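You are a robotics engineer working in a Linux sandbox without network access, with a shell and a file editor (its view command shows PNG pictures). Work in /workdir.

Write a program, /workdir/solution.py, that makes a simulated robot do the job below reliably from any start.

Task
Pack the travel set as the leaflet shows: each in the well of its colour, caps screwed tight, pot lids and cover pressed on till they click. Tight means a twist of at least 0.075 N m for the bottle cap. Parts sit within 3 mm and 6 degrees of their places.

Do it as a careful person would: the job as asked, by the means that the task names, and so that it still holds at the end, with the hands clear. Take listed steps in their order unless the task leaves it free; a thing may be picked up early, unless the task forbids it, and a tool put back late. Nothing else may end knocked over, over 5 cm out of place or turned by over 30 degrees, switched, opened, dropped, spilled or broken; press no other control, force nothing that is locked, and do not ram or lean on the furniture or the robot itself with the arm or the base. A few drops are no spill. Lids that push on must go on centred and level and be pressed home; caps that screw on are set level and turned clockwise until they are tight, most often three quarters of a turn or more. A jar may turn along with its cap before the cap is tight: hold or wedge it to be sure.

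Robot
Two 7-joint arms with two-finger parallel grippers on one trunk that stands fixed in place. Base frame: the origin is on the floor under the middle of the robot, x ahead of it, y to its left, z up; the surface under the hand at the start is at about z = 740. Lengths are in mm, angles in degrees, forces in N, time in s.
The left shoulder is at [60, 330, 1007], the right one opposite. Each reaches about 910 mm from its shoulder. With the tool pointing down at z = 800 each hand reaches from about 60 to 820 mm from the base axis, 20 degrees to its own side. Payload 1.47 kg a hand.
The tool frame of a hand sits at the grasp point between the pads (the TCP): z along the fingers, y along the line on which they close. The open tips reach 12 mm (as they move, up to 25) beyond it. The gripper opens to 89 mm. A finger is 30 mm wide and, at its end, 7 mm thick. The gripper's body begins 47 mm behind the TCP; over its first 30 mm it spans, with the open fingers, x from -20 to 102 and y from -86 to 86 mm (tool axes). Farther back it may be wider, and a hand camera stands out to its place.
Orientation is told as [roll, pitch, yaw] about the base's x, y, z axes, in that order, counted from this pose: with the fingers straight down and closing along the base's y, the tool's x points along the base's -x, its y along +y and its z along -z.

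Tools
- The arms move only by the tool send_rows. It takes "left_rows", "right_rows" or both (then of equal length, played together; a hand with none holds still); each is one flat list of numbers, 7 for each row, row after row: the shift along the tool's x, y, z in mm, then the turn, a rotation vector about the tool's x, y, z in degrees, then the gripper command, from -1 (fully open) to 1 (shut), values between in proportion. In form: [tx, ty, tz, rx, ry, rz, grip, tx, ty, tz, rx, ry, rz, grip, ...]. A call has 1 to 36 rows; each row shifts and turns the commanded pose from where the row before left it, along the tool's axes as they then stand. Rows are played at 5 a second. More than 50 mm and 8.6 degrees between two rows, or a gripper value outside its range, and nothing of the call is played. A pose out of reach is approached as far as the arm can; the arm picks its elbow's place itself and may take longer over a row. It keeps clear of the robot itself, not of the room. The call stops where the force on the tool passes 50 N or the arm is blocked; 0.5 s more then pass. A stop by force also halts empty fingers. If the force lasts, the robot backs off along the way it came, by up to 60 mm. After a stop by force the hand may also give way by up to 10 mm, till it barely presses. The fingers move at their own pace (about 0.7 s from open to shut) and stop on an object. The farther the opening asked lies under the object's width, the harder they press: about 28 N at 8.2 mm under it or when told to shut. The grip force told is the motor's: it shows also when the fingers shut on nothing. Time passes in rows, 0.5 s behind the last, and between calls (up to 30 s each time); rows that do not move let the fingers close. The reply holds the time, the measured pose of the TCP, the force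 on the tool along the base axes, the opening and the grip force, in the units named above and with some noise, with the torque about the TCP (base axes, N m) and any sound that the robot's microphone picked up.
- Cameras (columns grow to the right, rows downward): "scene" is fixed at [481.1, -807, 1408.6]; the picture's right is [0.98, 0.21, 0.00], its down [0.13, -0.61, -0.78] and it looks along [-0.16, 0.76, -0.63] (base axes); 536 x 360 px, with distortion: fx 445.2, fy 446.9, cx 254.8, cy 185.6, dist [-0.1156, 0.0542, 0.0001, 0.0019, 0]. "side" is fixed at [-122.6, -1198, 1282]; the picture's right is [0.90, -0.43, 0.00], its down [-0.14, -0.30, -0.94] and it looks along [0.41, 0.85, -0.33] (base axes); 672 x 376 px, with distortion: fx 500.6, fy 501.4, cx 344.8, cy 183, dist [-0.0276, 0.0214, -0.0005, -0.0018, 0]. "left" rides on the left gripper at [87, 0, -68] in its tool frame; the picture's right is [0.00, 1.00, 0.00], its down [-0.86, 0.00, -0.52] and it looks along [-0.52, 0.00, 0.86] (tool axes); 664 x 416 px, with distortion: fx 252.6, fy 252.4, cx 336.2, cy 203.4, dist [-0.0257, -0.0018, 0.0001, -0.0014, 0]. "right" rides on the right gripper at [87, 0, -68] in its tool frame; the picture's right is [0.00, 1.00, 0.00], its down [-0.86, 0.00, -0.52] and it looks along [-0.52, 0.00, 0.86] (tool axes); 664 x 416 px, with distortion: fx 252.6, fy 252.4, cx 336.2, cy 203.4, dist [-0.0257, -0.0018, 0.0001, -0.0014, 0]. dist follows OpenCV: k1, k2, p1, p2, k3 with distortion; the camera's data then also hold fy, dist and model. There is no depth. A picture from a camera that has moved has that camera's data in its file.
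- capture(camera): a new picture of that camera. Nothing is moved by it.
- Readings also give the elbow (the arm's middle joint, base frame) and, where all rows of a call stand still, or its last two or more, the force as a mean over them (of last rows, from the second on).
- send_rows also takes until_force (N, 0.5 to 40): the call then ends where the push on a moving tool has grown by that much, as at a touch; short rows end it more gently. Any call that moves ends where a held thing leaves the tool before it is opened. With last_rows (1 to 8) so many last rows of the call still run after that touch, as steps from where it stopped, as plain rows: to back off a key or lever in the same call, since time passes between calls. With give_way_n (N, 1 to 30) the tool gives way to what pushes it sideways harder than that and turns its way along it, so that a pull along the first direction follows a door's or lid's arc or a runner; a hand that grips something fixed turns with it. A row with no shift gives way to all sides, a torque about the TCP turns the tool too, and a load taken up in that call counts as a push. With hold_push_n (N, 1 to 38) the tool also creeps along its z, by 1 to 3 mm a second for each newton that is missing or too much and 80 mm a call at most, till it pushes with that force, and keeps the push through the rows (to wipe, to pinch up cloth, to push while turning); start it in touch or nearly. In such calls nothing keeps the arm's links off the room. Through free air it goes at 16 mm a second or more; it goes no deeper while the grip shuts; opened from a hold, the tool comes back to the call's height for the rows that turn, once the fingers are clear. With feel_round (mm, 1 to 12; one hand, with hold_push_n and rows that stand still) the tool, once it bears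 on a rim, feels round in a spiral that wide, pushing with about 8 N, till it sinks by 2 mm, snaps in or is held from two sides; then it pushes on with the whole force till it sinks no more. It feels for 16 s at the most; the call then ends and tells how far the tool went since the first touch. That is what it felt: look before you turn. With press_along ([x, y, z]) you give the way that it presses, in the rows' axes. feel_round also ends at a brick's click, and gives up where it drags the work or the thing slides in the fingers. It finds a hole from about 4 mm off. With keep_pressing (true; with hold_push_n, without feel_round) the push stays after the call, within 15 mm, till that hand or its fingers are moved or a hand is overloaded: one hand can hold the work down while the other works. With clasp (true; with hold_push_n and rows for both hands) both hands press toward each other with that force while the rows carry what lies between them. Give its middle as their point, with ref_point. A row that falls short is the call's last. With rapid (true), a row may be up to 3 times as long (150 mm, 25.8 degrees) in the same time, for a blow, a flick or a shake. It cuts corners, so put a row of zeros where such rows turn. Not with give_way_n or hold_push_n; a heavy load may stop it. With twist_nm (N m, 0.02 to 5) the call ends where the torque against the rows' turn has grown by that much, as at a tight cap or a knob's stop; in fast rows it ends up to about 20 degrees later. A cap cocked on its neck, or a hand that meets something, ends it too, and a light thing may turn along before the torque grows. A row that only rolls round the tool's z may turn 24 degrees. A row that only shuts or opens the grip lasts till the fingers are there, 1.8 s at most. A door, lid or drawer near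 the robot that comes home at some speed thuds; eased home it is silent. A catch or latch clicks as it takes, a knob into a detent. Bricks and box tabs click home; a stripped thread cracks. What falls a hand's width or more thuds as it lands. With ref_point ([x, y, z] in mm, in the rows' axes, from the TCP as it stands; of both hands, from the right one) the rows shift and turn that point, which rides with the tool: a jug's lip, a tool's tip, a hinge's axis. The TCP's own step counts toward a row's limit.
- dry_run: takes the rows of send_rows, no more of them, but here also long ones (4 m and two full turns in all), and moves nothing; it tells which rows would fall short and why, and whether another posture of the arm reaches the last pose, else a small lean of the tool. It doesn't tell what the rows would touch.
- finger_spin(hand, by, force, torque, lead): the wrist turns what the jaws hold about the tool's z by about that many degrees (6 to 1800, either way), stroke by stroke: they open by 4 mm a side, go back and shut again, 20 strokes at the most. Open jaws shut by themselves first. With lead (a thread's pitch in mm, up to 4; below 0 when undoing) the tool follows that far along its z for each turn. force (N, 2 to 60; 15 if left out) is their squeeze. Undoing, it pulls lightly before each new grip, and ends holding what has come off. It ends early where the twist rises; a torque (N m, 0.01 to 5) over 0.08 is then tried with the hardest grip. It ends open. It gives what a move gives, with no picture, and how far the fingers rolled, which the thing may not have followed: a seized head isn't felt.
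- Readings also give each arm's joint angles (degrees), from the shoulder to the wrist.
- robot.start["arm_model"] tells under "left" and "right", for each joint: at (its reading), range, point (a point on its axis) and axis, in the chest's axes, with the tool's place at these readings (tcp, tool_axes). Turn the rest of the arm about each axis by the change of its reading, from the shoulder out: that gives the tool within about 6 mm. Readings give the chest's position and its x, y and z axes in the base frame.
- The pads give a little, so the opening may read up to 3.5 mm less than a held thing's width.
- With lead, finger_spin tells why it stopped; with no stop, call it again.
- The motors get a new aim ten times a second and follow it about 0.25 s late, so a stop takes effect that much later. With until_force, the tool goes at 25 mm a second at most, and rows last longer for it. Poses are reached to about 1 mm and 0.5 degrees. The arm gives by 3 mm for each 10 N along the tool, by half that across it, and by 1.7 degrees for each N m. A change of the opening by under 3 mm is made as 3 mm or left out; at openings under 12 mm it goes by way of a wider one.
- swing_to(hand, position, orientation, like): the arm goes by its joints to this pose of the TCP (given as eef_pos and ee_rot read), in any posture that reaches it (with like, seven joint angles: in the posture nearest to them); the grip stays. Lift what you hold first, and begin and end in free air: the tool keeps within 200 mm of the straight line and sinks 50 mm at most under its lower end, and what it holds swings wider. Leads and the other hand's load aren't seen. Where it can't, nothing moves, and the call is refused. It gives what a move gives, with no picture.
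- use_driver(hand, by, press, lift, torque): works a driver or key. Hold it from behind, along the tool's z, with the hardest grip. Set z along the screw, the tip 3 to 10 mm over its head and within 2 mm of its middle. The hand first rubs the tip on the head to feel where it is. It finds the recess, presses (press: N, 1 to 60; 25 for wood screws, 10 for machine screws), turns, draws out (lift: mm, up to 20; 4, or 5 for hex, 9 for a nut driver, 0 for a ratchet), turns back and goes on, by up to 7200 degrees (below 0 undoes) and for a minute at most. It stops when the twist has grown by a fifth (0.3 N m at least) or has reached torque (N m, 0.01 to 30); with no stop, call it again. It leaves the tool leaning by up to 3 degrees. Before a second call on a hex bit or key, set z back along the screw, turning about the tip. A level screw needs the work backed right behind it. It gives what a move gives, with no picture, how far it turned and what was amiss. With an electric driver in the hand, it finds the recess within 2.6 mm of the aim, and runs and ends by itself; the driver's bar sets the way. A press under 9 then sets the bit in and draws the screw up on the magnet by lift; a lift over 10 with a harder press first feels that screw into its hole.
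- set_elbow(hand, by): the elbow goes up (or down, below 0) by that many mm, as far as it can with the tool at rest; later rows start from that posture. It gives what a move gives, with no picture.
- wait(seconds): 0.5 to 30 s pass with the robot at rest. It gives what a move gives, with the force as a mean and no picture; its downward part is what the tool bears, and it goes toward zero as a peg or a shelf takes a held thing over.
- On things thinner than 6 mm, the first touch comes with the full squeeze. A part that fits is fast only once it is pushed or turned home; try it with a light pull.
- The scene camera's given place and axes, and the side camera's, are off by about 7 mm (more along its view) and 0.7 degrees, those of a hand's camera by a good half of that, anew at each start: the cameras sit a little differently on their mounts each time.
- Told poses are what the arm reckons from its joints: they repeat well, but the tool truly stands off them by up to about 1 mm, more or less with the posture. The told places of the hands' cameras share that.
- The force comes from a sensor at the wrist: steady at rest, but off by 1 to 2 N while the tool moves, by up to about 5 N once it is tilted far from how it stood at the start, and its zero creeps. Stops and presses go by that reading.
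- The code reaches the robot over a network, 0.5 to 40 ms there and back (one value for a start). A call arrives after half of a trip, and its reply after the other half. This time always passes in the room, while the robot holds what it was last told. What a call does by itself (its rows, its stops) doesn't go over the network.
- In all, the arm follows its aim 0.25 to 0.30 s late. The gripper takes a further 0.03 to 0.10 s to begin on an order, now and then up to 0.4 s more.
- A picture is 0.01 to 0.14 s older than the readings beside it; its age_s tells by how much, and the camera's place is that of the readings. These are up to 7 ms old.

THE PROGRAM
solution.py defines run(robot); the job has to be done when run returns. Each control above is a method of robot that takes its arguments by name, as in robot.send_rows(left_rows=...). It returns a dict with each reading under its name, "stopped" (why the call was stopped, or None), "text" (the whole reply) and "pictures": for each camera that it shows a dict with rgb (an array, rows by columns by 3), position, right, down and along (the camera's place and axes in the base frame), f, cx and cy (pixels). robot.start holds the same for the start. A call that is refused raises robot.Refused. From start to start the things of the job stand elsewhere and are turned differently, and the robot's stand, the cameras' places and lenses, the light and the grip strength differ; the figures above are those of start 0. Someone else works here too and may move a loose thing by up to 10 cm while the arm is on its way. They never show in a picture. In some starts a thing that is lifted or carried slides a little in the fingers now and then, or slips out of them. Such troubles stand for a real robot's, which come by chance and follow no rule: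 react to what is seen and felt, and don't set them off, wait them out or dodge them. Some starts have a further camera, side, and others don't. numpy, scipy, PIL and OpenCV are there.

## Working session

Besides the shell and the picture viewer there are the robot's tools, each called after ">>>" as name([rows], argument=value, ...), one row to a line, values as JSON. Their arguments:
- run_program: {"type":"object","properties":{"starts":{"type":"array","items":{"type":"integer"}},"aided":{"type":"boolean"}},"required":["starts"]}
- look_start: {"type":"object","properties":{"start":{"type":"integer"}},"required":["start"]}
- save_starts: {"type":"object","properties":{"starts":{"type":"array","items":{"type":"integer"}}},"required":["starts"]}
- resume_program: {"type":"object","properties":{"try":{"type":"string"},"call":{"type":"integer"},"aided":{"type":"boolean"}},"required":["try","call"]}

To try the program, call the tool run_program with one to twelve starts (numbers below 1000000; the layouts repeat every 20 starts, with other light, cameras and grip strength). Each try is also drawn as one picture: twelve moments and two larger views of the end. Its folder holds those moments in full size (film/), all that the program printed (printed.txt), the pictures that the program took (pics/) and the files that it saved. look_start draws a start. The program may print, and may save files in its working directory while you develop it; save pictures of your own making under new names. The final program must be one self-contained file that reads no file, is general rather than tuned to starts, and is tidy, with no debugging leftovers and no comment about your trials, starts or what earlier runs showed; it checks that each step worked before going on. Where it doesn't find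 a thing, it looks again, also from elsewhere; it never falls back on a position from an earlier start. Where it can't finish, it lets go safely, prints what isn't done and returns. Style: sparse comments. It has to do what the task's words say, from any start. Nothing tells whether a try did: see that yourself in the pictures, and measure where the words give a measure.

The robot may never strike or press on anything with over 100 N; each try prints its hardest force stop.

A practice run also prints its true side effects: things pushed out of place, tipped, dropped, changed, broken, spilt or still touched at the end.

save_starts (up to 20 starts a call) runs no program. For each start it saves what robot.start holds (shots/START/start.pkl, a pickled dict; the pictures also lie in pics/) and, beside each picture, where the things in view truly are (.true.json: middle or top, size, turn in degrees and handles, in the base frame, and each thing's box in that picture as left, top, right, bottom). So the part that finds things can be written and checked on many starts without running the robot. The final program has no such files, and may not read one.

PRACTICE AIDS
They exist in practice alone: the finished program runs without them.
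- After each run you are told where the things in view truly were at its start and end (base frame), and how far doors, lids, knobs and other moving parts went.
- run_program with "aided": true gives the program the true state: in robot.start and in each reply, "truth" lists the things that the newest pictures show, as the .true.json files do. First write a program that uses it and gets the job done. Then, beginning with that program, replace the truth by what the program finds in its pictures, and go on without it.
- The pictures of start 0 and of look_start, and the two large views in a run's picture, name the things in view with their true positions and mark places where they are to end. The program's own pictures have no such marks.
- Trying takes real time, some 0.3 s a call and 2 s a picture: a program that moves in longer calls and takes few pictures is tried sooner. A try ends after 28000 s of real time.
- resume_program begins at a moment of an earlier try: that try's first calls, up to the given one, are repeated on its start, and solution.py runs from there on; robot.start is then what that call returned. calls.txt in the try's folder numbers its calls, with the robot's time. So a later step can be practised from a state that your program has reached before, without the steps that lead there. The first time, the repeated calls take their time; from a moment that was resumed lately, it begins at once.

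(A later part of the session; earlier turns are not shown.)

```bash
cd /workdir && cat src/b_vision.py
```

```text
# ---- shapes, each with its origin in the middle of its underside

def ring(radius, z, n=48):
    a = np.arange(n) * 2 * np.pi / n
    return np.c_[radius * np.cos(a), radius * np.sin(a), np.full(n, float(z))]


def drum(radius, low, high, edge=0.8):
    return np.vstack([ring(radius - edge, low), ring(radius, low + edge),
                      ring(radius, high - edge), ring(radius - edge, high)])


def box(xs, ys, zs):
    return np.array([[x, y, z] for x in xs for y in ys for z in zs], float)


def rounded_box(half_x, half_y, height, r):
    layers = []
    for a in np.radians([0, 30, 60, 90]):
        for z in (r - r * np.sin(a), height - r + r * np.sin(a)):
            points = ring(r * np.cos(a) + 0.01, z, 20)
            points[:, :2] += np.sign(points[:, :2].round(6)) * [half_x - r, half_y - r]
            layers.append(points)
    return np.vstack(layers)


@dataclass(eq=False)
class Shape:
    name: str
    pieces: list
    height: float
    width: float
    foil: float = 0.0

    @cached_property
    def skin(self):
        skins = list(self.pieces)
        for piece in self.pieces:
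            grid = box(*[np.linspace(a, b, int((b - a) / 4) + 2) for a, b in zip(piece.min(0), piece.max(0))])
            planes = ConvexHull(piece).equations
            depth = (grid @ planes[:, :3].T + planes[:, 3]).max(1)
            skins.append(grid[(depth < 0.1) & (depth > -2)])
        return np.vstack(skins)

    def middle(self, T):
        return apply(T, (0, 0, self.height / 2))

    def lowest(self, T):
        return apply(T, np.vstack(self.pieces))[:, 2].min()


BOTTLE = Shape("bottle", [rounded_box(15, 19, 56, 4), drum(8.75, 55, 68, 0.3)], 68, 38, 7.75)
POT = Shape("pot", [drum(18, 0, 27, 1.2), drum(15.5, 26, 35, 0.5)], 35, 36, 14.25)
CAP = Shape("cap", [drum(12.5, 0, 17)], 17, 25)
LID = Shape("lid", [drum(18, 0, 12)], 12, 36)
COVER = Shape("cover", [box((-115, 115), (-29, 29), (0, 81))], 81, 58)
CASE = Shape("case", [box((-115, 115), (-29, 29), (0, 24))], 24, 58)
BOARD = Shape("board", [box((-150, 150), (-145, 145), (0, 6))], 6, 290)
WELL_PITCH = 42.8
WELL_FLOOR = 6.0
HUES = {"pink": 10, "yellow": 78, "green": 165, "blue": -115, "purple": -60}


def stacked(base, top, height):
    pieces = base.pieces + [piece + (0, 0, height) for piece in top.pieces]
    return Shape(base.name, pieces, height + top.height, base.width)


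def case_edges():
    """Points on the edges of the case's white top, with their normals away from the white."""
    def rectangle(a, b):
        along, across = np.arange(2.5 - a, a - 2.4, 3), np.arange(2.5 - b, b - 2.4, 3)
        rows = [[t, s * b, 0, s] for s in (-1, 1) for t in along] + [[s * a, t, s, 0] for s in (-1, 1) for t in across]
        return np.array(rows, float)

    edges = [rectangle(111.9, 25.9)]
    for i in range(-2, 3):
        circle = ring(1, 0, 36)[:, :2]
        well = np.c_[circle * 18.55, circle] if i % 2 else rectangle(15.6, 19.65)
        edges.append(well * [1, 1, -1, -1] + [i * WELL_PITCH, 0, 0, 0])
    edges = np.vstack(edges)
    return np.c_[edges[:, :2], np.full(len(edges), 24.0)], np.c_[edges[:, 2:], np.zeros(len(edges))]


CASE_POINTS, CASE_NORMALS = case_edges()


def hand_pieces(opening):
    """Convex pieces that enclose the fingers and their links, in the tool frame."""
    half, tip = opening / 2, tip_length(opening)
    pieces = []
    for s in (-1, 1):
        pieces.append(np.vstack([box((-15, 15), (s * half, s * (half + 7)), (tip,)),
                                 box((-15, 15), (s * half, s * (half + 13)), (tip - 9, tip - 45))]))
        pieces.append(np.vstack([box((-18, 18), (s * half, s * (half + 22)), (tip - 38,)),
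                                 box((-18, 18), (s * 8, s * (half + 45)), (tip - 72,))]))
    return pieces


# ---- pictures

class Camera:
    def __init__(self):
        self.mount = np.eye(4)
        self.white = np.ones(3, np.float32)


def sample(image, uv):
    uv = np.asarray(uv, np.float32)
    if not uv.size:
        return np.zeros(uv.shape[:-1] + image.shape[2:], image.dtype)
    grid = uv.reshape(len(uv), -1, 2)
    values = cv2.remap(image, grid, None, cv2.INTER_LINEAR, borderMode=cv2.BORDER_CONSTANT)
    return values.reshape(uv.shape[:-1] + image.shape[2:])


def chroma(rgb):
    r, g, b = np.moveaxis(rgb, -1, 0)
    return (r - g) / 2 ** 0.5, (r + g - 2 * b) / 6 ** 0.5


class View:
    def __init__(self, picture, camera, hand, opening):
        self.camera, self.raw = camera, np.asarray(picture["rgb"])
        self.told = pose(picture["position"])
        axes = np.stack([picture["right"], picture["down"], picture["along"]], 1)
        self.told[:3, :3] = Rotation.from_matrix(axes).as_matrix()
        self.focal = np.array([picture["f"], picture.get("fy", picture["f"])])
        self.centre = np.array([picture["cx"], picture["cy"]])
        self.dist = picture.get("dist", np.zeros(5))
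        self.hand, self.cache = hand, {}
        self.free = np.zeros(self.raw.shape[:2], np.uint8)
        self.free[3:-32, 3:-3] = 1
        for piece in hand_pieces(opening):
            self.paint(self.free, apply(hand, piece), 0, 5)

    @property
    def eye(self):
        return (self.told @ self.camera.mount)[:3, 3]

    def project(self, points, mount=None):
        T = self.told @ (self.camera.mount if mount is None else mount)
        q = (points - T[:3, 3]) @ T[:3, :3]
        depth = np.maximum(q[..., 2], 1)
        x, y = q[..., 0] / depth, q[..., 1] / depth
        k1, k2, p1, p2, k3 = self.dist
        r = np.minimum(x * x + y * y, 4)
        gain = 1 + r * (k1 + r * (k2 + r * k3))
        return np.stack([x * gain + 2 * p1 * x * y + p2 * (r + 2 * x * x),
                         y * gain + p1 * (r + 2 * y * y) + 2 * p2 * x * y], -1) * self.focal + self.centre

    def pixels_per_mm(self, point):
        return self.focal[0] / max((point - self.eye) @ self.told[:3, 2], 30)

    def paint(self, image, points, value, margin):
        hull = cv2.convexHull(np.clip(self.project(points), -5000, 5000).round().astype(np.int32))
        cv2.fillConvexPoly(image, hull, value)
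        cv2.polylines(image, [hull], True, value, margin)

    def clear_of(self, things, point=None):
        """Where the picture is hidden neither by the hand nor by those things that stand before a point."""
        free = self.free.copy()
        for shape, T in things:
            if point is None or norm(T[:2, 3] - self.eye[:2]) < norm(point[:2] - self.eye[:2]) or T[2, 3] > point[2]:
                for piece in shape.pieces:
                    self.paint(free, apply(T, piece), 0, 6)
        return free

    def layer(self, name):
        key = (name, *self.camera.white)
        if key not in self.cache:
            self.cache[key] = self.make_layer(name).astype(np.float32)
        return self.cache[key]

    def make_layer(self, name):
        rgb = self.raw / self.camera.white
        if name == "white":
            return rgb.min(2)
        if name == "light":
            return rgb.mean(2) + 8
        if name == "dark":
            return -np.minimum(self.layer("light"), 100)
        if name == "tint":
            return np.clip(rgb[..., 1] - rgb[..., 0] - 0.02 * self.layer("light"), -2, 12)
        if name == "glass":
            return 4 * self.layer("tint") + np.minimum(self.layer("light"), 75)
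        a, b = chroma(rgb)
        if name == "vivid":
            return np.hypot(a, b) / self.layer("light")
        c, s = np.cos(np.radians(HUES[name])), np.sin(np.radians(HUES[name]))
        return np.maximum(a * c + b * s - abs(b * c - a * s), 0)

    def share(self, colour):
        return np.clip((self.layer(colour) / self.layer("light") - 0.12) / 0.1, 0, 1)

    def outline(self, points, spacing=2.5):
        """Points along the outline of a convex piece, and the outward normals in the picture."""
        uv = self.project(points)
        order = cv2.convexHull(uv.astype(np.float32), returnPoints=False)[:, 0]
        order = np.r_[order, order[0]]
        run = np.r_[0, np.cumsum(norm(np.diff(uv[order], axis=0), axis=1))]
        stations = np.linspace(0, run[-1], int(np.clip(run[-1] / spacing, 16, 220)), endpoint=False)

        def at(s):
            return np.stack([np.interp(s % (run[-1] + 1e-9), run, points[order, i]) for i in range(3)], 1)

        tangent = unit(self.project(at(stations + 1)) - self.project(at(stations - 1)))
        return at(stations), np.c_[tangent[:, 1], -tangent[:, 0]], uv[order]

    def falling_edges(self, layer, uv, normals, reach, width=1):
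        """How far along each normal the layer falls most steeply, and by how much."""
        steps = np.arange(-reach - 1, reach + 1.01, 0.5)
        line = uv[:, None] + normals[:, None] * steps[None, :, None]
        side = np.c_[-normals[:, 1], normals[:, 0]][:, None]
        profile = np.mean([sample(self.layer(layer), line + side * k) for k in range(-width, width + 1)], 0)
        if width > 1:
            profile = cv2.GaussianBlur(profile, (int(reach) | 1, 1), 0)
        fall = profile[:, :-2] - profile[:, 2:]
        near = fall * (1 - 0.4 * (steps[1:-1] / reach) ** 2)
        k, i = np.clip(np.argmax(near, 1), 1, fall.shape[1] - 2), np.arange(len(uv))
        a, b, c = fall[i, k - 1], fall[i, k], fall[i, k + 1]
        return steps[k + 1] + 0.5 * np.clip((a - c) / np.minimum(2 * (a - 2 * b + c), -1e-6), -1, 1), b


@dataclass
class Edges:
    """Edges found in one view for points of a shape, out of all the points that should have shown."""
    view: View
    points: np.ndarray
    normals: np.ndarray
    found: np.ndarray
    expected: int

    def errors(self, T, mount=None):
        return np.sum(self.view.project(apply(T, self.points), mount) * self.normals, 1) - self.found


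def gather(view, T, world, normals, layer, reach, free, least, width=1, keep=None):
    uv = view.project(world)
    shown = sample(free, uv) > 0
    if keep is not None:
        shown &= keep(uv, normals)
    world, uv, normals = world[shown], uv[shown], normals[shown]
    offset, fall = view.falling_edges(layer, uv, normals, reach, width) if len(uv) else (np.zeros(0), np.zeros(0))
    good = (fall > least) & (abs(offset) < reach)
    good &= sample(free, uv + normals * offset[:, None]) > 0
    return Edges(view, apply(inv(T), world[good]), normals[good],
                 (np.sum(uv * normals, 1) + offset)[good], len(uv))


def top_edges(view, T, reach, free):
    world = apply(T, CASE_POINTS)
    uv = view.project(world)
    tangent = unit(view.project(world + np.cross(CASE_NORMALS, UP) @ T[:3, :3].T * 0.1) - uv)
    normals = np.c_[-tangent[:, 1], tangent[:, 0]]
    normals *= np.sign(np.sum((view.project(world + CASE_NORMALS @ T[:3, :3].T * 0.1) - uv) * normals, 1))[:, None]
    return [gather(view, T, world, normals, "white", reach, free, 8)]


def part_edges(view, shape, colour, T, reach, free, sunk=0):
    outlines = [view.outline(apply(T, piece)) for piece in shape.pieces]
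    share = view.share(colour)

    def not_behind_another(uv, normals):
        inside = uv - normals * 2
        return (sample(view.layer("vivid"), inside) < 0.25) | (sample(share, inside) > 0.3)

    sets = []
    for i, (world, normals, _) in enumerate(outlines):
        keep = np.ones(len(world), bool)
        for _, _, hull in outlines[:i] + outlines[i + 1:]:
            hull = hull.astype(np.float32)
            keep &= [cv2.pointPolygonTest(hull, tuple(p), True) < -1.5 for p in view.project(world)]
        heights = apply(inv(T), world)[:, 2]
        keep &= (heights > sunk - 1) & (heights < shape.height + (-2 if shape.foil else 1))
        sets.append(gather(view, T, world[keep], normals[keep], colour, reach, free, 2.0, keep=not_behind_another))
    lid = apply(T, (0, 0, shape.height))
    if shape.foil and unit(view.eye - lid) @ T[:3, 2] > 0.3:
        world, normals, _ = view.outline(apply(T, ring(shape.foil, shape.height)))
        sets.append(gather(view, T, world, normals, "white", reach, free, 8))
    return sets


def cover_edges(view, T, reach, free):
    world, normals, _ = view.outline(apply(T, COVER.pieces[0]), 4)
    inside = (view.project(world) - view.centre) / view.focal

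    def on_plain_ground(uv, normals):
        return sum(sample(view.layer("vivid"), uv + normals * k) > 0.25 for k in (-4, 0, 4)) == 0

    near = norm(inside, axis=1) < 1.6
    return [gather(view, T, world[near], normals[near], "glass" if reach < 7 else "tint", reach, free,
                   1.5 if reach < 7 else 0.2, 5, on_plain_ground)]


def board_edges(view, T, reach, free):
    world, normals, _ = view.outline(apply(T, BOARD.pieces[0]), 4)
    return [gather(view, T, world, normals, "dark", reach, free, 6)]


@dataclass
class Fit:
    T: np.ndarray
    score: float
    count: int

    @property
    def good(self):
        return self.score > 0.6 and self.count >= 25


def score_of(found):
    return found.score


def fit(shape, colour, views, T, sigmas, reaches=(6, 3, 2), others=(), axes=None, riders=(), sunk=0):
    """Moves a shape till its edges lie on those in the views.

    The sigmas say how far it may shift along and turn about the axes (of the base, if none are given);
    the reaches are those of the search for edges in each round, in mm. Riders are parts that stand in
    the case; sunk is how much of a part is hidden in its well.
    """
    middle = shape.middle(T)
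    frame = pose(middle) if axes is None else np.block([[axes[:3, :3], middle[:, None]], [np.zeros(3), 1]])
    local = inv(frame) @ T
    views = [v for v in views if (middle - v.eye) @ v.told[:3, 2] > 40]
    carried = [(s, T @ R) for s, _, R in riders]
    masks = [v.clear_of([*others, *carried], None if shape is CASE else middle) for v in views]
    rider_masks = {v: [v.clear_of([*others, *carried[:i], *carried[i + 1:]], s.middle(R))
                       for i, (s, R) in enumerate(carried)] for v in views}

    def placed(x):
        return frame @ pose(x[:3], x[3:]) @ local

    x, errors, expected = np.zeros(6), np.zeros(0), 0
    for reach in reaches:
        sets = []
        for view, free in zip(views, masks):
            pixels = float(np.clip(np.round(reach * view.pixels_per_mm(middle)), 2, 24))
            if shape is CASE:
                sets += top_edges(view, placed(x), pixels, free)
                for (rider, hue, R), mask in zip(riders, rider_masks[view]):
                    for edges in part_edges(view, rider, hue, placed(x) @ R, pixels, mask, 22):
                        edges.points = apply(R, edges.points)
                        sets.append(edges)
            elif shape is BOARD:
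                sets += board_edges(view, placed(x), pixels, free)
            elif shape is COVER:
                sets += cover_edges(view, placed(x), pixels + 1, free)
            else:
                sets += part_edges(view, shape, colour, placed(x), pixels, free, sunk)
        expected = sum(s.expected for s in sets)
        sets = [s for s in sets if len(s.found)]
        if sum(len(s.found) for s in sets) < 8:
            return Fit(T, 0.0, 0)
        x, errors = solve(lambda y: np.concatenate([s.errors(placed(y)) for s in sets]),
                          sigmas, max(reach / 2, 1.0), x=x)
    count = int(np.sum(abs(errors) < 1.3))
    return Fit(placed(x), count / expected, count)


def calibrate(camera, views, case):
    """Finds how the camera really sits on its mount, from views of the case. Gives the case's pose."""
    x = np.zeros(12)

    def unpack(y):
        return case @ pose(y[:3], y[3:6]), pose(y[6:9], y[9:])

    for reach in (10, 6, 3, 2):
        T, camera.mount = unpack(x)
        sets = [s for v in views for s in top_edges(v, T, reach, v.free)]
        x, errors = solve(lambda y: np.concatenate([s.errors(*unpack(y)) for s in sets]),
                          [10, 10, 0.1, 0.02, 0.02, 5, 5, 5, 8, 1, 1, 1], reach / 3, 4, x)
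    T, camera.mount = unpack(x)
    count = int(np.sum(abs(errors) < 1))
    return Fit(T, count / max(sum(s.expected for s in sets), 1), count)


def balance(camera, views, case):
    """Takes the case's top for white."""
    spots = apply(case, [[x, y, 24] for x in np.arange(-105, 106, 5) for y in (-23, 23)])
    values = []
    for view in views:
        uv = view.project(spots)
        values.append(sample(view.raw, uv)[sample(view.free, uv) > 0])
    values = np.vstack(values).astype(float)
    values = values[(values.max(1) < 250) & (values.min(1) > 0.7 * np.median(values))]
    if len(values) > 20:
        level = values.mean(1, keepdims=True)
        camera.white = (np.median(values / level, 0) * np.median(level) / 180).astype(np.float32)


def well_colours(views, case):
    colours = []
    for i in range(-2, 3):
        spots = apply(case, box(i * WELL_PITCH + np.arange(-9, 10, 3), np.arange(-9, 10, 3), (WELL_FLOOR,)))
        colours.append(max(HUES, key=lambda c: sum(sample(v.share(c) * v.free, v.project(spots)).sum() for v in views)))
    return colours


# ---- searching the table

GRID_STEP = 3.0
GRID = np.stack(np.meshgrid(np.arange(170, 720, GRID_STEP), np.arange(-520, 460, GRID_STEP), indexing="ij"), -1)


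def plan_view(views, image_of, heights):
    """For each spot of the table, the mean of what the views show at those heights over it."""
    total, seen = np.zeros(GRID.shape[:2], np.float32), np.zeros(GRID.shape[:2], np.float32)
    for view in views:
        image = (image_of(view) * view.free).astype(np.float32)
        for z in heights:
            uv = view.project(np.dstack([GRID, np.full(GRID.shape[:2], z)]))
            total += sample(image, uv)
            seen += sample(view.free.astype(np.float32), uv)
    return total / np.maximum(seen, 0.5), seen / len(heights)


def stamp(paint, yaw, half):
    """A template in the grid's scale; paint gives its value from the coordinates along and across."""
    a = np.arange(-half, half + 1, GRID_STEP)
    x, y = np.meshgrid(a, a, indexing="ij")
    c, s = np.cos(np.radians(yaw)), np.sin(np.radians(yaw))
    return paint(x * c + y * s, y * c - x * s).astype(np.float32)


def best_stamp(image, paint, half=135, yaws=range(-180, 0, 4)):
    best = (-np.inf, None, None)
    for yaw in yaws:
        response = cv2.filter2D(image, -1, stamp(paint, yaw, half), borderType=cv2.BORDER_CONSTANT)
        i = np.unravel_index(np.argmax(response), response.shape)
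        if response[i] > best[0]:
            best = (response[i], GRID[i], yaw)
    return best[1:]


def find_case(views, others=()):
    def paint(u, v):
        top = (abs(u) < 112) & (abs(v) < 26)
        wells = top & (abs(wrap(u, WELL_PITCH)) < 16) & (abs(v) < 18)
        around = (abs(u) < 124) & (abs(v) < 38) & ~top
        return (top & ~wells) / np.sum(top & ~wells) - 0.5 * wells / wells.sum() - 0.5 * around / around.sum()

    image, _ = plan_view(views, lambda v: v.layer("white") / np.percentile(v.layer("white"), 90), (FLOOR + 24,))
    place, yaw = best_stamp(image, paint)
    return fit(CASE, None, views, standing((*place, FLOOR), yaw), [10, 10, 0.05, 0.01, 0.01, 5], (8, 5, 3, 2), others)


def find_board(views):
    def paint(u, v):
        out = np.maximum(abs(u) - 150, abs(v) - 145)
        return np.where(abs(out) < 12, np.sign(out), 0)

    image, _ = plan_view(views, lambda v: np.clip(v.layer("light"), 60, 95) - 78, (FLOOR,))
    place, yaw = best_stamp(image, paint, 240, range(-135, -45, 3))
    return fit(BOARD, None, views, standing((*place, TABLE), yaw), [10, 10, 0.05, 0.01, 0.01, 5], (10, 6, 3))


def lying(shape, place, heading):
    """A shape on its side, its top pointing toward the heading."""
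    return (pose(place, (0, 0, heading + 90)) @ pose((0, 0, shape.width / 2), (90, 0, 0))
            @ pose((0, 0, -shape.height / 2)))


def find_cover(views, others=()):
    def paint(u, v):
        inside = (abs(u) < 115) & (abs(v) < 35)
        around = (abs(u) < 135) & (abs(v) < 65) & ~inside
        return inside / inside.sum() - 0.7 * around / around.sum()

    def glassy(view):
        return np.clip(view.layer("tint") / view.layer("light") * 20, -0.5, 1.5) * (view.layer("vivid") < 0.25)

    maps = [cv2.resize((glassy(v) - 0.6) * v.free * (v.layer("vivid") < 0.25), None, fx=0.25, fy=0.25,
                       interpolation=cv2.INTER_AREA).astype(np.float32) for v in views]

    def overlap(T):
        total = 0.0
        for view, image in zip(views, maps):
            mask = np.zeros(image.shape, np.uint8)
            corners = np.clip(view.project(apply(T, COVER.pieces[0])), -4000, 4000) * 4 - 6
            cv2.fillConvexPoly(mask, cv2.convexHull(corners.astype(np.int32)), 1, shift=4)
            total += float(np.sum(image * mask)) / view.pixels_per_mm(T[:3, 3]) ** 2
        return total

    def climb(T):
        for size in (16, 8, 4):
            for _ in range(8):
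                moves = [np.eye(4)] + [pose(d[:3] * size, (0, 0, d[3] * size / 3))
                                       for d in np.vstack([np.eye(4), -np.eye(4)]) if not d[2]]
                about = pose(COVER.middle(T))
                best = max((about @ move @ inv(about) @ T for move in moves), key=overlap)
                if np.allclose(best, T):
                    break
                T = best
        return T

    place, yaw = best_stamp(plan_view(views, glassy, (FLOOR + 8, FLOOR + 50))[0], paint)
    guesses = [standing((*place, FLOOR), yaw), lying(COVER, (*place, FLOOR), yaw + 90)]
    fits = [fit(COVER, None, views, climb(T), [15, 15, 0.5, 0.1, 0.1, 8], (12, 8, 5, 3), others) for T in guesses]
    return max(fits, key=score_of)


def closed_end_first(views, T):
    """Turns the cover's pose over if its top is the open end: through that one sees a wall less."""
    def tint(view, *faces):
        mask = (view.free > 0) & (view.layer("vivid") < 0.25)
        for face, wanted in faces:
            painted = np.zeros(mask.shape, np.uint8)
            view.paint(painted, apply(T, face), 1, 1)
            mask &= (painted > 0) == wanted
        return max(np.median(view.layer("tint")[mask]), 0.5) if mask.sum() > 200 else np.nan

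    rim, top = (box((-105, 105), (-24, 24), (z,)) for z in (0, 81))
    walls = [(box((-105, 105), (y,), (5, 76)), True) for y in (-29, 29)]
    votes = []
    for view in views:
        top_is_far = (view.eye - COVER.middle(T)) @ T[:3, 2] < 0
        far, near = (top, rim) if top_is_far else (rim, top)
        ratio = tint(view, (far, True), (near, False)) / tint(view, *walls)
        votes.append(np.log(ratio / 1.05) * (1 if top_is_far else -1))
    return T if np.nansum(votes) >= 0 else T @ pose((0, 0, COVER.height), (180, 0, 0))


def part_spots(views, colour, shape, taken):
    """The likeliest places of a part, away from the things that are known."""
    heights = TABLE + 3 + np.array([0.3, 0.7]) * (56 if shape is BOTTLE else shape.height)
    mean, seen = plan_view(views, lambda v: v.share(colour), heights)
    n = int(shape.width / GRID_STEP) | 1
    inner = cv2.blur(mean, (n - 2, n - 2))
    score = (inner - cv2.blur(mean, (2 * n + 3, 2 * n + 3))) * (seen >= min(len(views), 2) - 0.2)
    for other, T in taken:
        local = abs(apply(inv(T), np.dstack([GRID, np.full(score.shape, T[2, 3])])))
        half = other.pieces[0].max(0) + 4
        score[(local[..., 0] < half[0]) & (local[..., 1] < half[1])] = 0
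    spots = []
    while len(spots) < 3 and score.max() > 0.12:
        i = np.unravel_index(np.argmax(score), score.shape)
        spots.append(GRID[i])
        score[norm(GRID - GRID[i], axis=2) < 25] = 0
    return spots


LEVEL = [8, 8, 0.03, 0.03, 0.03, 30]
FREE = [8, 8, 3, 25, 25, 30]


def past_edge(board, point):
    """How far a point lies outside the board, and the direction that leads out."""
    local = apply(inv(board), point)[:2]
    beyond = abs(local) - BOARD.pieces[0].max(0)[:2]
    side = np.argmax(beyond)
    return beyond[side], board[:3, side] * np.sign(local[side])


def resting(shape, T, board):
    """The ways in which an upright part can rest about there: on the board, on the table, or on the step between."""
    middle, radius, half = shape.middle(T), shape.width / 2 - 1, shape.height / 2
    beyond, out = past_edge(board, middle)
    tilts = np.radians(np.arange(8, 32))
    overhangs = (FLOOR - TABLE) / np.tan(tilts) - radius * np.cos(tilts) + half * np.sin(tilts)
    tilt = np.interp(-beyond, -np.minimum.accumulate(overhangs), tilts)
    ways = {"board": (beyond < 4, FLOOR, UP),
            "step": (0 < beyond < radius + 6, TABLE + radius * np.sin(tilt), UP * np.cos(tilt) + out * np.sin(tilt)),
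            "table": (beyond > radius - 4, TABLE, UP)}
    return {way: standing((*(middle - up * half)[:2], z), yaw_of(T), up)
            for way, (possible, z, up) in ways.items() if possible}


def settle(shape, colour, views, T, board, others=()):
    """Fits an upright part; it is taken to rest on the ground unless the views clearly say otherwise."""
    best = Fit(T, 0.0, 0)
    for way, rest in resting(shape, T, board).items():
        rough = fit(shape, colour, views, rest, LEVEL, (5, 3), others).T
        rest = resting(shape, rough, board).get(way)
        if rest is not None:
            best = max(best, fit(shape, colour, views, rest, LEVEL, (3, 2), others), key=score_of)
    if best.score < 0.8:
        free = fit(shape, colour, views, best.T, FREE, (5, 4, 3, 2), others)
        best = free if free.score > best.score + 0.15 else best
    return best


def find_part(views, shape, colour, taken, board):
    best = Fit(np.eye(4), 0.0, 0)
    for spot in part_spots(views, colour, shape, taken):
        guesses = [standing((*spot, TABLE + 3), yaw) for yaw in ((0, 45, 90, 135) if shape is BOTTLE else (0,))]
        rough = max((fit(shape, colour, views, T, [8, 8, 2, 0.3, 0.3, 30], (7, 5, 3)) for T in guesses), key=score_of)
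        best = max(best, settle(shape, colour, views, rough.T, board), key=score_of)
        if best.score > 0.75:
            break
    return best
```

```bash
cd /workdir && cat src/c_arm.py
```

```text
# ---- arms

CLEAR = FLOOR + 100


class Trouble(Exception):
    """A step didn't work; it may be tried again after a new look."""


class Arm:
    def __init__(self, robot, side):
        self.robot, self.side = robot, side
        self.sign = 1 if side == "left" else -1
        self.shoulder = np.array([60.0, 330.0 * self.sign])
        self.camera = Camera()
        self.opening = WIDEST
        self.part = None
        self.in_hand = self.seen_in_hand = self.held_width = None
        self.sounds = []
        self.read(robot.start)
        self.aim = self.at

    def read(self, reply):
        self.at = pose(reply[self.side + "_eef_pos"])
        self.at[:3, :3] = Rotation.from_euler("xyz", reply[self.side + "_ee_rot"], degrees=True).as_matrix()
        self.at = self.at @ FLIP
        self.width = reply[self.side + "_grip_width"]
        self.force = np.array(reply[self.side + "_contact_force"])
        self.moment = np.array(reply[self.side + "_moment"])
        self.wrist = reply[self.side + "_joint angles"][6]
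        self.sounds += [line for line in reply.get("text", "").splitlines() if line.startswith("heard")]

    def clicked(self):
        return any("snap" in sound or "click" in sound for sound in self.sounds)

    def neutral(self, T):
        """The yaw at which the wrist is in the middle of its range."""
        d = T[:2, 3] - self.shoulder
        return np.degrees(np.arctan2(d[1], d[0])) + 180 * self.sign

    def wrist_at(self, T):
        return wrap(yaw_of(T @ FLIP) - self.neutral(T))

    def path(self, targets, step=45.0, turn=8.0):
        """Poses along straight lines; the hand turns the way round that its wrist allows."""
        poses, A = [], self.aim
        now = self.neutral(A) + self.sign * self.wrist
        yaw = now + wrap(yaw_of(A @ FLIP) - now)
        for B in targets:
            by = self.neutral(B) + self.wrist_at(B) - yaw
            if abs(wrap(by)) < 20:
                by = wrap(by)
            n = int(max(norm(B[:3, 3] - A[:3, 3]) / step, (abs(by) + between(A[:3, 2], B[:3, 2])) / turn)) + 1
            for s in np.arange(1, n + 1) / n:
                mix = A + (B - A) * s
                poses.append(tool(mix[:3, 3], yaw + by * s, -unit(mix[:3, 2])))
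            A, yaw = B, yaw + by
        return poses

    def row(self, shift=(0, 0, 0), turn=(0, 0, 0)):
        return [*shift, *turn, float(np.clip(1 - 2 * self.opening / WIDEST, -1, 1))]

    def rows(self, poses):
        steps = [inv(A) @ B for A, B in zip([self.aim] + poses, poses)]
        return [self.row(D[:3, 3], turn_of(D)) for D in steps]

    def send(self, rows, **options):
        """Plays rows, and tells why they were stopped, if they were."""
        for i in range(0, len(rows), 36):
            reply = self.robot.send_rows(**{self.side + "_rows": np.ravel(rows[i:i + 36]).tolist()}, **options)
            self.read(reply)
            for row in rows[i:i + 36]:
                self.aim = self.aim @ pose(row[:3], row[3:6])
            if reply["stopped"]:
                self.aim = self.at
            if self.part and (self.width < self.held_width - 5 or "left the tool" in (reply["stopped"] or "")):
                part, self.part = self.part, None
                part.T = self.at @ self.in_hand
                raise Trouble(f"the {part} slipped out of the fingers")
            if reply["stopped"]:
                return reply["stopped"]
        return None

    def reaches(self, targets):
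        rows = self.rows(self.path(targets, 150, 30))
        reply = self.robot.dry_run(**{self.side + "_rows": np.ravel(rows[:36]).tolist()})
        return "fall short" not in reply["text"]

    def error(self, T):
        return norm(T[:3, 3] - self.at[:3, 3]), norm(turn_of(inv(self.at) @ T))

    def move(self, *targets, step=45.0, within=2.0):
        """Goes through free air."""
        for _ in range(3):
            stopped = self.send(self.rows(self.path(targets, step)) + [self.row()])
            targets = targets[-1:]
            shift, turn = self.error(targets[0])
            if shift > 2 or turn > 1:
                self.aim = self.at
            if shift < within and turn < 0.6 * within:
                return
            if stopped and norm(self.force) > 5:
                raise Trouble(f"the {self.side} arm was stopped on its way")
        if shift > within + 2 or turn > within + 1:
            raise Trouble(f"the {self.side} arm can't reach its place")

    def feel(self, T, free, beyond=0.0, step=2.5):
        """Comes down on T along the fingers, with care over the last free mm, and goes on till it touches.

        The joints have some play, so the aim is corrected on the way. Tells how much of the way was left.
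        """
        bias = np.zeros(3)
        for height in (free + 10, free + 6, free + 3, free):
            self.send(self.rows(self.path([shifted(T @ pose((0, 0, -height)), bias)], 25)) + [self.row()])
            off = apply(inv(T), self.at[:3, 3])
            if norm(off[:2]) > 4 or off[2] < -height - 4:
                raise Trouble(f"the {self.side} arm was stopped on its way")
            if norm(off[:2]) > 0.3:
                bias -= 0.6 * T[:3, :2] @ off[:2]
        self.send(self.rows(self.path([shifted(T @ pose((0, 0, beyond)), bias)], step)), until_force=3.5)
        return -apply(inv(T), self.at[:3, 3])[2]

    def grip(self, opening):
        self.opening = min(opening, WIDEST)
        self.send([self.row()])

    def take(self, part, width):
        self.grip(0)
        if abs(self.width - width + 1) > 4:
            raise Trouble(f"the fingers missed the {part}")
        self.part, self.held_width = part, self.width
        self.in_hand = inv(self.at) @ part.T
        self.in_hand[1, 3] -= part.shape.middle(self.in_hand)[1]

    def release(self, margin=5):
        if self.part:
            self.part.T = self.at @ self.in_hand
        self.part = None
        self.grip(self.width + 2 * margin)

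    def relax(self):
        """Takes the push off the tool."""
        for _ in range(5):
            if self.force[2] < 1.5:
                break
            self.send([self.row((0, 0, -0.4 * self.force[2] - 0.3)), self.row(), self.row()])
        self.aim = self.at

    def over(self, T):
        """The pose over T at which the hand and its load are above everything on the table."""
        lowest = apply(T, np.vstack(hand_pieces(self.width)))[:, 2].min()
        if self.part:
            lowest = min(lowest, self.part.shape.lowest(T @ self.in_hand))
        return shifted(T, (0, 0, max(CLEAR - lowest, 0)))

    def route(self, T):
        return [self.over(self.aim), self.over(T)]

    def travel(self, T, within=2.0):
        self.move(*self.route(T), within=within)

    def rise(self):
        self.move(self.over(self.aim), step=25, within=5)

    def park(self):
        rest = tool((310, 480 * self.sign, 1020), 200 * self.sign)
        if self.error(rest)[0] > 20:
            self.travel(rest, 10)

    def view(self, reply):
        return View(reply["pictures"][self.side], self.camera, self.at, self.width)

    def look(self):
        reply = self.robot.capture(camera=self.side)
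        return self.view(reply)

    def look_from(self, T):
        """A view from there, in a list; the list is empty where the arm can't go there."""
        if not self.reaches(self.route(T)):
            return []
        self.travel(T, 12)
        return [self.look()]


def hand_gap(hand, opening, points):
    """How far the hand stays from the points."""
    half, tip = opening / 2, tip_length(opening)
    p = apply(inv(hand), points[norm(points - hand[:3, 3], axis=1) < 220])
    blocks = [(-15, 15, half + 7, tip), (-15, 15, half + 13, tip - 8), (-20, 20, half + 25, tip - 36),
              (-20, 20, half + 43, tip - 52), (-37, 105, 55, -47), (-62, 0, 20, -72)]
    gap = 50.0
    for back, front, side, end in blocks:
        out = np.c_[np.maximum(back - p[:, 0], p[:, 0] - front), abs(p[:, 1]) - side, p[:, 2] - end]
        gap = min(gap, np.min(norm(np.maximum(out, 0), axis=1) + np.minimum(out.max(1), 0), initial=gap))
    return gap
```

```bash
cd /workdir && sed -n 1,420p src/d_job.py
```

```text
# ---- the job

@dataclass(eq=False)
class Part:
    shape: Shape
    colour: str = None
    well: int = 0
    base: "Part" = None
    T: np.ndarray = None
    stage: int = 0
    arm: Arm = None

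    def __str__(self):
        return f"{self.colour} {self.shape.name}" if self.colour else self.shape.name


LOOSE, SET, DONE = range(3)

# over the part's underside: where the finger tips hold it; over the case's: where it rests when set down,
# where it ends up, and where it is stopped if it misses
GRIP_HEIGHT = {BOTTLE: 32, POT: 15, CAP: 5, LID: 2.5, COVER: 56}
SET_HEIGHT = {BOTTLE: 6, POT: 6, CAP: 68, LID: 35.2, COVER: 14}
HOME_HEIGHT = {BOTTLE: 6, POT: 6, CAP: 62.3, LID: 34, COVER: 6.5}
MISS_HEIGHT = {BOTTLE: 24, POT: 24, CAP: 74, LID: 41, COVER: 24}
SLIDE = {BOTTLE: 3, POT: 2, CAP: 1.2, LID: 1.2, COVER: 3}
TIGHT = 0.11


def leaning(T):
    return between(T[:3, 2], UP)


class Job:
    def __init__(self, robot):
        self.arms = [Arm(robot, "left"), Arm(robot, "right")]
        self.first_views = [arm.view(robot.start) for arm in self.arms if arm.side in robot.start["pictures"]]
        self.case = self.board = None
        self.cover = Part(COVER)
        self.parts = []

    # what is where

    def seat(self, part, heights):
        return self.case @ pose((part.well * WELL_PITCH, 0, heights[part.shape]))

    def where(self, part):
        if part.stage == LOOSE:
            return part.T
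        return self.seat(part, SET_HEIGHT if part.stage == SET else HOME_HEIGHT)

    def things(self, but=(), cover=False):
        parts = [p for p in self.parts + [self.cover] * cover if p not in but and p.T is not None]
        held = {arm.part: arm.at @ arm.in_hand for arm in self.arms if arm.part}
        return [(p.shape, held[p] if p in held else self.where(p)) for p in parts]

    def obstacles(self, part):
        things = self.things([part], cover=True) + [(CASE, self.case)]
        rise = np.arange(0, 270, 8.0)
        leaflet = [[self.board[0, 3] + 165 + z * 0.72, self.board[1, 3] + y, TABLE + z]
                   for z in rise for y in range(-330, 331, 10)]
        return np.vstack([apply(T, shape.skin) for shape, T in things] + [leaflet])

    def ground(self, points):
        local = abs(apply(inv(self.board), points))
        return np.where((local[..., 0] < 152) & (local[..., 1] < 147), FLOOR, TABLE)

    def other(self, arm):
        return self.arms[arm is self.arms[0]]

    def overview(self, yaws=(100, 180, 270), shift=0):
        views = []
        for arm in self.arms:
            arm.travel(tool((400 + shift, 190 * arm.sign - 40, 1040), yaws[0] * arm.sign), 12)
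        for arm in self.arms:
            for yaw in yaws:
                views += arm.look_from(tool((400 + shift, 190 * arm.sign - 40, 1040), yaw * arm.sign))
        return views

    def close_views(self, arm, middle, slants=((270, 20), (180, 10), (90, 20), (90, -20)), distance=230):
        self.other(arm).park()
        views = []
        for yaw, pitch in slants:
            turn = pose(turn=(0, 0, yaw * arm.sign)) @ pose(turn=(0, pitch, 0)) @ FLIP
            views += arm.look_from(shifted(turn, middle - apply(turn, (87 - 0.33 * distance, 0, 0.94 * distance - 68))))
        return views

    def set_up(self):
        for shift in (0, 80, -60):
            views = self.first_views + self.overview(shift=shift)
            found = find_case(views)
            if found.score > 0.15:
                break
        else:
            raise Trouble("the case wasn't found")
        self.first_views = []
        for arm in self.arms:
            close = self.close_views(arm, apply(found.T, (0, 0, 24)))
            own = [v for v in views if v.camera is arm.camera] + close
            fitted = calibrate(arm.camera, own, found.T)
            if not fitted.good:
                fitted = calibrate(arm.camera, close, find_case(close).T)
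            if not fitted.good:
                raise Trouble("the case couldn't be measured")
            balance(arm.camera, own, fitted.T)
            views += close
        self.case = fitted.T
        self.board = find_board(views).T
        colours = well_colours(views, self.case)
        if len(set(colours)) < 5:
            raise Trouble("the wells' colours couldn't be told")
        for shape, top, wells in ((BOTTLE, CAP, (-2, 0, 2)), (POT, LID, (-1, 1))):
            bases = [Part(shape, colours[i + 2], i) for i in wells]
            self.parts += bases + [Part(top, p.colour, p.well, p) for p in bases]
        self.find_loose(views)

    def find_loose(self, views):
        for part in self.parts:
            if part.stage == LOOSE:
                taken = [(p.shape, self.where(p)) for p in (part.base,) if p and p.T is not None] + [(CASE, self.case)]
                found = find_part(views, part.shape, part.colour, taken, self.board)
                if not found.good and (not part.base or part.base.stage == DONE):
                    found = self.find_at_seat(views, part)
                part.T = found.T if found.good else None
        if self.cover.stage == LOOSE:
            found = find_cover(views)
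            self.cover.T = found.T if found.score > 0.4 else None

    def find_at_seat(self, views, part):
        """Looks for a part that may be stuck askew on its way in."""
        seats = (self.seat(part, heights) for heights in (SET_HEIGHT, MISS_HEIGHT))
        return max((fit(part.shape, part.colour, views, T, FREE, (5, 4, 3, 2), self.things([part])) for T in seats),
                   key=score_of)

    def survey(self, attempt=0):
        views = self.overview(((100, 180, 270), (290, 210, 130, 50))[attempt % 2], (0, 70, -70)[attempt % 3])
        self.measure_case(views)
        self.find_loose(views)

    def packed(self):
        """What stands in each filled well, as one shape, with its colour and its pose in the case."""
        stacks = {}
        for part in self.parts:
            if part.stage != LOOSE:
                base = inv(self.case) @ self.where(part.base or part)
                height = self.where(part)[2, 3] - (self.case @ base)[2, 3]
                shape = stacked(part.base.shape, part.shape, height) if part.base else part.shape
                stacks[part.well] = (shape, part.colour, base)
        return list(stacks.values())

    def measure_case(self, views, search=True):
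        others = self.things([p for p in self.parts if p.stage != LOOSE])
        fits = [fit(CASE, None, views, self.case, [5, 5, 0.03, 0.01, 0.01, 3], reaches, others, riders=self.packed())
                for reaches in ((2.5, 2, 1.5), (8, 5, 3, 1.5))]
        found = max(fits, key=score_of)
        if not found.good and search:
            found = find_case(views)
            flipped = found.T @ pose(turn=(0, 0, 180))
            known, self.case = self.case, min((found.T, flipped), key=lambda T: between(T[:3, 0], self.case[:3, 0]))
            if self.measure_case(views, False):
                return True
            self.case = known
            return False
        if found.good:
            self.case = raised(found.T, FLOOR)
        return found.good

    def see_case(self, arm, hand_of):
        """Takes the hand over the case, following the case if that was moved. Gives the view from there."""
        self.other(arm).park()
        for _ in range(4):
            arm.travel(hand_of())
            view = arm.look()
            if self.measure_case([view], False):
                return view
            high = shifted(arm.at, (0, 0, 120))
            views = arm.look_from(high) + arm.look_from(tool(high[:3, 3], arm.neutral(high)))
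            if not self.measure_case(views):
                self.measure_case(self.overview())
                self.other(arm).park()
        raise Trouble("the case was lost from view")

    # taking

    def grasps(self, part):
        """Ways to take an upright part, the best first: the arm, its pose, the part's width and the opening."""
        shape, T = part.shape, part.T
        up = T[:3, 2]
        centre = shape.middle(T) - up * shape.height / 2
        obstacles, options = self.obstacles(part), []
        for turn in range(0, 360, {BOTTLE: 90, COVER: 180}.get(shape, 15)):
            width = 30 if shape is BOTTLE and turn % 180 else shape.width
            frame = standing(centre, yaw_of(T) + turn, up)
            hand = frame @ pose((-32 if shape is COVER else 0, 0, GRIP_HEIGHT[shape] + tip_length(width))) @ FLIP
            for margin in (7, 4):
                half = width / 2
                tips = apply(hand, box((-15, 0, 15), (-half - margin - 7, -half, half, half + margin + 7),
                                       (tip_length(width),)))
                lift = max(np.max(self.ground(tips) + 1.5 - tips[:, 2]), 0)
                lifted = hand @ pose((0, 0, -lift))
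                gap = hand_gap(lifted, width + 2 * margin, obstacles)
                for arm in self.arms:
                    wrist, far = abs(arm.wrist_at(hand)), norm(hand[:2, 3] - arm.shoulder)
                    cost = (2 * lift - min(gap, 8) - margin / 2 + wrist / 60 + max(wrist - 130, 0) / 3
                            + far / 100 + max(250 - far, 0) / 3)
                    if gap > 0.5 and wrist < 165:
                        options.append((cost, arm, lifted, width, width + 2 * margin))
        return [option[1:] for option in sorted(options, key=lambda option: option[0])]

    def choose(self, options):
        refused = {arm: [] for arm in self.arms}
        for option in options:
            arm, hand = option[:2]
            if len(refused[arm]) < 8 and all(norm(turn_of(inv(T) @ hand)) > 25 for T in refused[arm]):
                self.other(arm).park()
                if arm.reaches(arm.route(self.above(hand)) + [hand]):
                    return option
                refused[arm].append(hand)
        raise Trouble("no hand can get at it")

    @staticmethod
    def above(hand):
        return hand @ pose((0, 0, -45))

    def recheck(self, part, view):
        """Refines a loose part's place with a close view."""
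        found = fit(part.shape, part.colour, [view], part.T, LEVEL, (5, 3, 2, 1.5), self.things([part]))
        if found.score < 0.55 or found.count < 20 or norm((found.T - part.T)[:3, 3]) > 4:
            raise Trouble(f"the {part} isn't where it was")
        part.T = found.T

    def pick(self, part):
        arm, hand, width, opening = self.choose(self.grasps(part))
        arm.opening = WIDEST
        arm.travel(self.above(hand))
        self.recheck(part, arm.look())
        options = [o for o in self.grasps(part) if o[0] is arm and norm(turn_of(inv(o[1]) @ hand)) < 14]
        if not options:
            raise Trouble(f"there is no room round the {part}")
        _, hand, width, opening = options[0]
        arm.opening = opening
        if arm.feel(hand, part.shape.height - GRIP_HEIGHT[part.shape] + 4) > 2.5:
            raise Trouble(f"the fingers met something at the {part}")
        if part.shape in (POT, CAP, LID):
            part.T = standing(part.T[:3, 3], yaw_of(hand @ FLIP), part.T[:3, 2])
        arm.take(part, width)
        self.level_in_hand(arm)
        self.learn_hold(arm)
        part.arm = arm
        arm.move(shifted(arm.aim, (0, 0, 20)), step=10)

    @staticmethod
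    def level_in_hand(arm):
        """The flat pads turn what they hold so that it lies along them."""
        shape, T = arm.part.shape, arm.in_hand
        middle = shape.middle(T)
        up = unit(T[:3, 2] * [1, 0, 1])
        side = np.array([0.0, 1.0, 0.0])
        axes = np.stack([np.cross(side, up), side, up], 1)
        quarter = round(turn_of(np.block([[axes.T @ T[:3, :3], np.zeros((3, 1))], [np.zeros(3), 1]]))[2] / 90) * 90
        frame = pose(middle)
        frame[:3, :3] = axes
        arm.in_hand = frame @ pose((0, 0, -shape.height / 2), (0, 0, quarter))

    # setting down

    def learn_hold(self, arm):
        """Measures where the part is between the fingers while it still rests, and notes how it appears there."""
        part, view = arm.part, arm.look()
        found = fit(part.shape, part.colour, [view], arm.at @ arm.in_hand, [3, 0.1, 0.03, 0.03, 0.03, 0.03],
                    (4, 2, 1), axes=arm.at)
        if found.good:
            arm.in_hand = inv(arm.at) @ found.T
        arm.seen_in_hand = self.in_fingers(arm, view)

    @staticmethod
    def in_fingers(arm, view):
        """Fits the held part across the line of sight; along that line one view tells too little."""
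        part, T = arm.part, arm.at @ arm.in_hand
        ray = unit(part.shape.middle(T) - view.eye)
        axes = np.stack([np.cross(arm.at[:3, 1], ray), arm.at[:3, 1], ray], 1)
        tilt = 0.03 if part.shape in (CAP, LID) else 3
        found = fit(part.shape, part.colour, [view], T, [5, 0.1, 0.03, 0.03, tilt, 0.03], (4, 2, 1), axes=axes)
        found.T = inv(arm.at) @ found.T
        return found

    def check_hold(self, arm, view):
        before, now = arm.seen_in_hand, self.in_fingers(arm, view)
        corners = np.vstack(arm.part.shape.pieces)
        slid = norm(apply(now.T, corners) - apply(before.T, corners), axis=1).max()
        if slid > SLIDE[arm.part.shape] or now.score < before.score - 0.45:
            raise Trouble(f"the {arm.part} slid in the fingers")

    def hand_for(self, arm, seat):
        hands = [seat @ pose(turn=(0, 0, turn)) @ inv(arm.in_hand) for turn in (0, 180)]
        return min(hands, key=lambda T: abs(arm.wrist_at(T)))

    def base_offset(self, part, view):
        """How far the bottle or pot stands from the middle of its well."""
        if not part.base:
            return np.zeros(3)
        home = self.where(part.base)
        found = fit(part.base.shape, part.colour, [view], home, [3, 3, 0.03, 0.03, 0.03, 2], (3, 2, 1.5),
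                    self.things([part.base]), sunk=22)
        return (found.T - home)[:3, 3] * [1, 1, 0] * found.good

    def put_in(self, part):
        arm, shape = part.arm, part.shape
        depth = MISS_HEIGHT[shape] - SET_HEIGHT[shape]
        for nudge in np.vstack([np.zeros((2, 3)), ring(1.3, 0, 4)[[0, 2, 1, 3]], ring(2.5, 0, 2)]):
            view = self.see_case(arm, lambda: self.hand_for(arm, self.seat(part, SET_HEIGHT)))
            self.check_hold(arm, view)
            seat = shifted(self.seat(part, SET_HEIGHT) @ pose(nudge), self.base_offset(part, view))
            hand = self.hand_for(arm, seat)
            tips = apply(hand, np.vstack(hand_pieces(arm.width)))[:, 2].min()
            short = max(self.case[2, 3] + 25.2 - tips, -2)
            arm.sounds.clear()
            arm.feel(hand, depth + 3, -short, 1.2)
            if arm.at[2, 3] - hand[2, 3] < max(short + 3, 2.2):
                arm.release()
                part.stage = DONE if shape in (BOTTLE, POT) else SET
                arm.rise()
                return
        raise Trouble(f"the {part} doesn't go in")

    def sits(self, part, views):
        """Whether the views show the part where its stage says that it is."""
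        seat = self.where(part)
        found = fit(part.shape, part.colour, views, seat, [3, 3, 0.03, 0.03, 0.03, 3], (4, 3, 2), self.things([part]),
                    sunk=22 if part.shape in (BOTTLE, POT) else 0)
        return found.score > 0.55 and found.count > 12 and norm((found.T - seat)[:3, 3]) < 2.5

    def confirm(self, part):
        views = [part.arm.look()]
        if self.measure_case(views, False) and self.sits(part, views):
            return
        views = self.close_views(part.arm, part.shape.middle(self.where(part)), distance=180)
        if not (self.measure_case(views) and self.sits(part, views)):
            part.stage = LOOSE
            raise Trouble(f"the {part} isn't in its place")

    # closing

    def screw(self, cap):
        arm, turned = cap.arm, 0.0
        view = self.see_case(arm, lambda: self.hand_at(arm, self.seat(cap, SET_HEIGHT), GRIP_HEIGHT[CAP] + 1, 25, 110))
        seat = shifted(self.seat(cap, SET_HEIGHT), self.base_offset(cap, view))
        for stroke in range(8):
            hand = self.hand_at(arm, seat, GRIP_HEIGHT[CAP] + 1 - min(turned / 120, 5.7), 25, 110)
            arm.opening = 35
            if stroke:
                arm.move(hand)
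            elif arm.feel(hand, 15) > 2.5:
                raise Trouble(f"the fingers met something at the {cap}")
            zero = arm.moment[2]
            arm.grip(0)
            if abs(arm.width - 24) > 3.5:
                cap.stage = LOOSE
                raise Trouble(f"the fingers missed the {cap}")
            tight = self.twist(arm, (zero + arm.moment[2]) / 2)
            turned += 110 - arm.wrist_at(arm.at)
            arm.relax()
            arm.grip(35)
            if tight:
                arm.rise()
                cap.stage = DONE
                return
        raise Trouble(f"the {cap} doesn't get tight")

    @staticmethod
    def twist(arm, zero):
        """One stroke of the wrist, pushing down so that the case stays; true once the cap is tight."""
        arm.send([arm.row()] * 2, hold_push_n=8)
        slack = 3
        while (room := arm.wrist_at(arm.at) + 110) > (10 if slack > 2 else -30) and -arm.sign * arm.wrist < 160:
            if slack > 2:
                if not arm.send([arm.row(turn=(0, 0, 10))] * int(room / 10), hold_push_n=8, twist_nm=0.04):
                    break
                slack = 0
            turn = 1.5 if arm.moment[2] - zero > 0.06 else 4
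            arm.send([arm.row(turn=(0, 0, turn))] + [arm.row()] * 3, hold_push_n=12)
            twists = [arm.moment[2] - zero]
            while len(twists) < 3 and np.mean(twists) > TIGHT:
                arm.send([arm.row()] * 2, hold_push_n=12)
                twists.append(arm.moment[2] - zero)
            if np.mean(twists) > TIGHT:
                return True
            slack = slack + 1 if twists[0] < 0.035 else 0
        return False

    @staticmethod
    def hand_at(arm, T, height, opening, wrist):
        place = apply(T, (0, 0, height + tip_length(opening)))
        return tool(place, arm.neutral(pose(place)) + wrist)

    def press(self, part):
        arm, shape = part.arm, part.shape
        arm.opening = 12 if shape is LID else 30
        top = self.seat(part, HOME_HEIGHT) @ pose((0, 0, shape.height + tip_length(arm.opening)))
        hand = min((top @ pose(turn=(0, 0, turn)) @ FLIP for turn in (0, 180)), key=lambda T: abs(arm.wrist_at(T)))
        self.other(arm).park()
        arm.travel(shifted(hand, (0, 0, 30)))
        high = arm.feel(hand, MISS_HEIGHT[shape] - HOME_HEIGHT[shape] + 3, 3, 1.5)
        if high > SET_HEIGHT[shape] - HOME_HEIGHT[shape] + 2.5:
            part.stage = LOOSE
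            raise Trouble(f"the {part} sits askew")
        zero = arm.force[2]
        for _ in range(30):
            if arm.clicked() and arm.at[2, 3] - hand[2, 3] < 2 or arm.force[2] - zero > 34:
                break
            back = inv(arm.at) @ raised(hand, arm.at[2, 3])
            arm.send([arm.row(back[:3, 3] * 0.7 + [0, 0, 2], turn_of(back) * 0.5), arm.row(), arm.row()])
        arm.relax()
        arm.rise()
        if not arm.clicked():
            raise Trouble(f"the {part} doesn't click")
        part.stage = DONE

    # the cover
```

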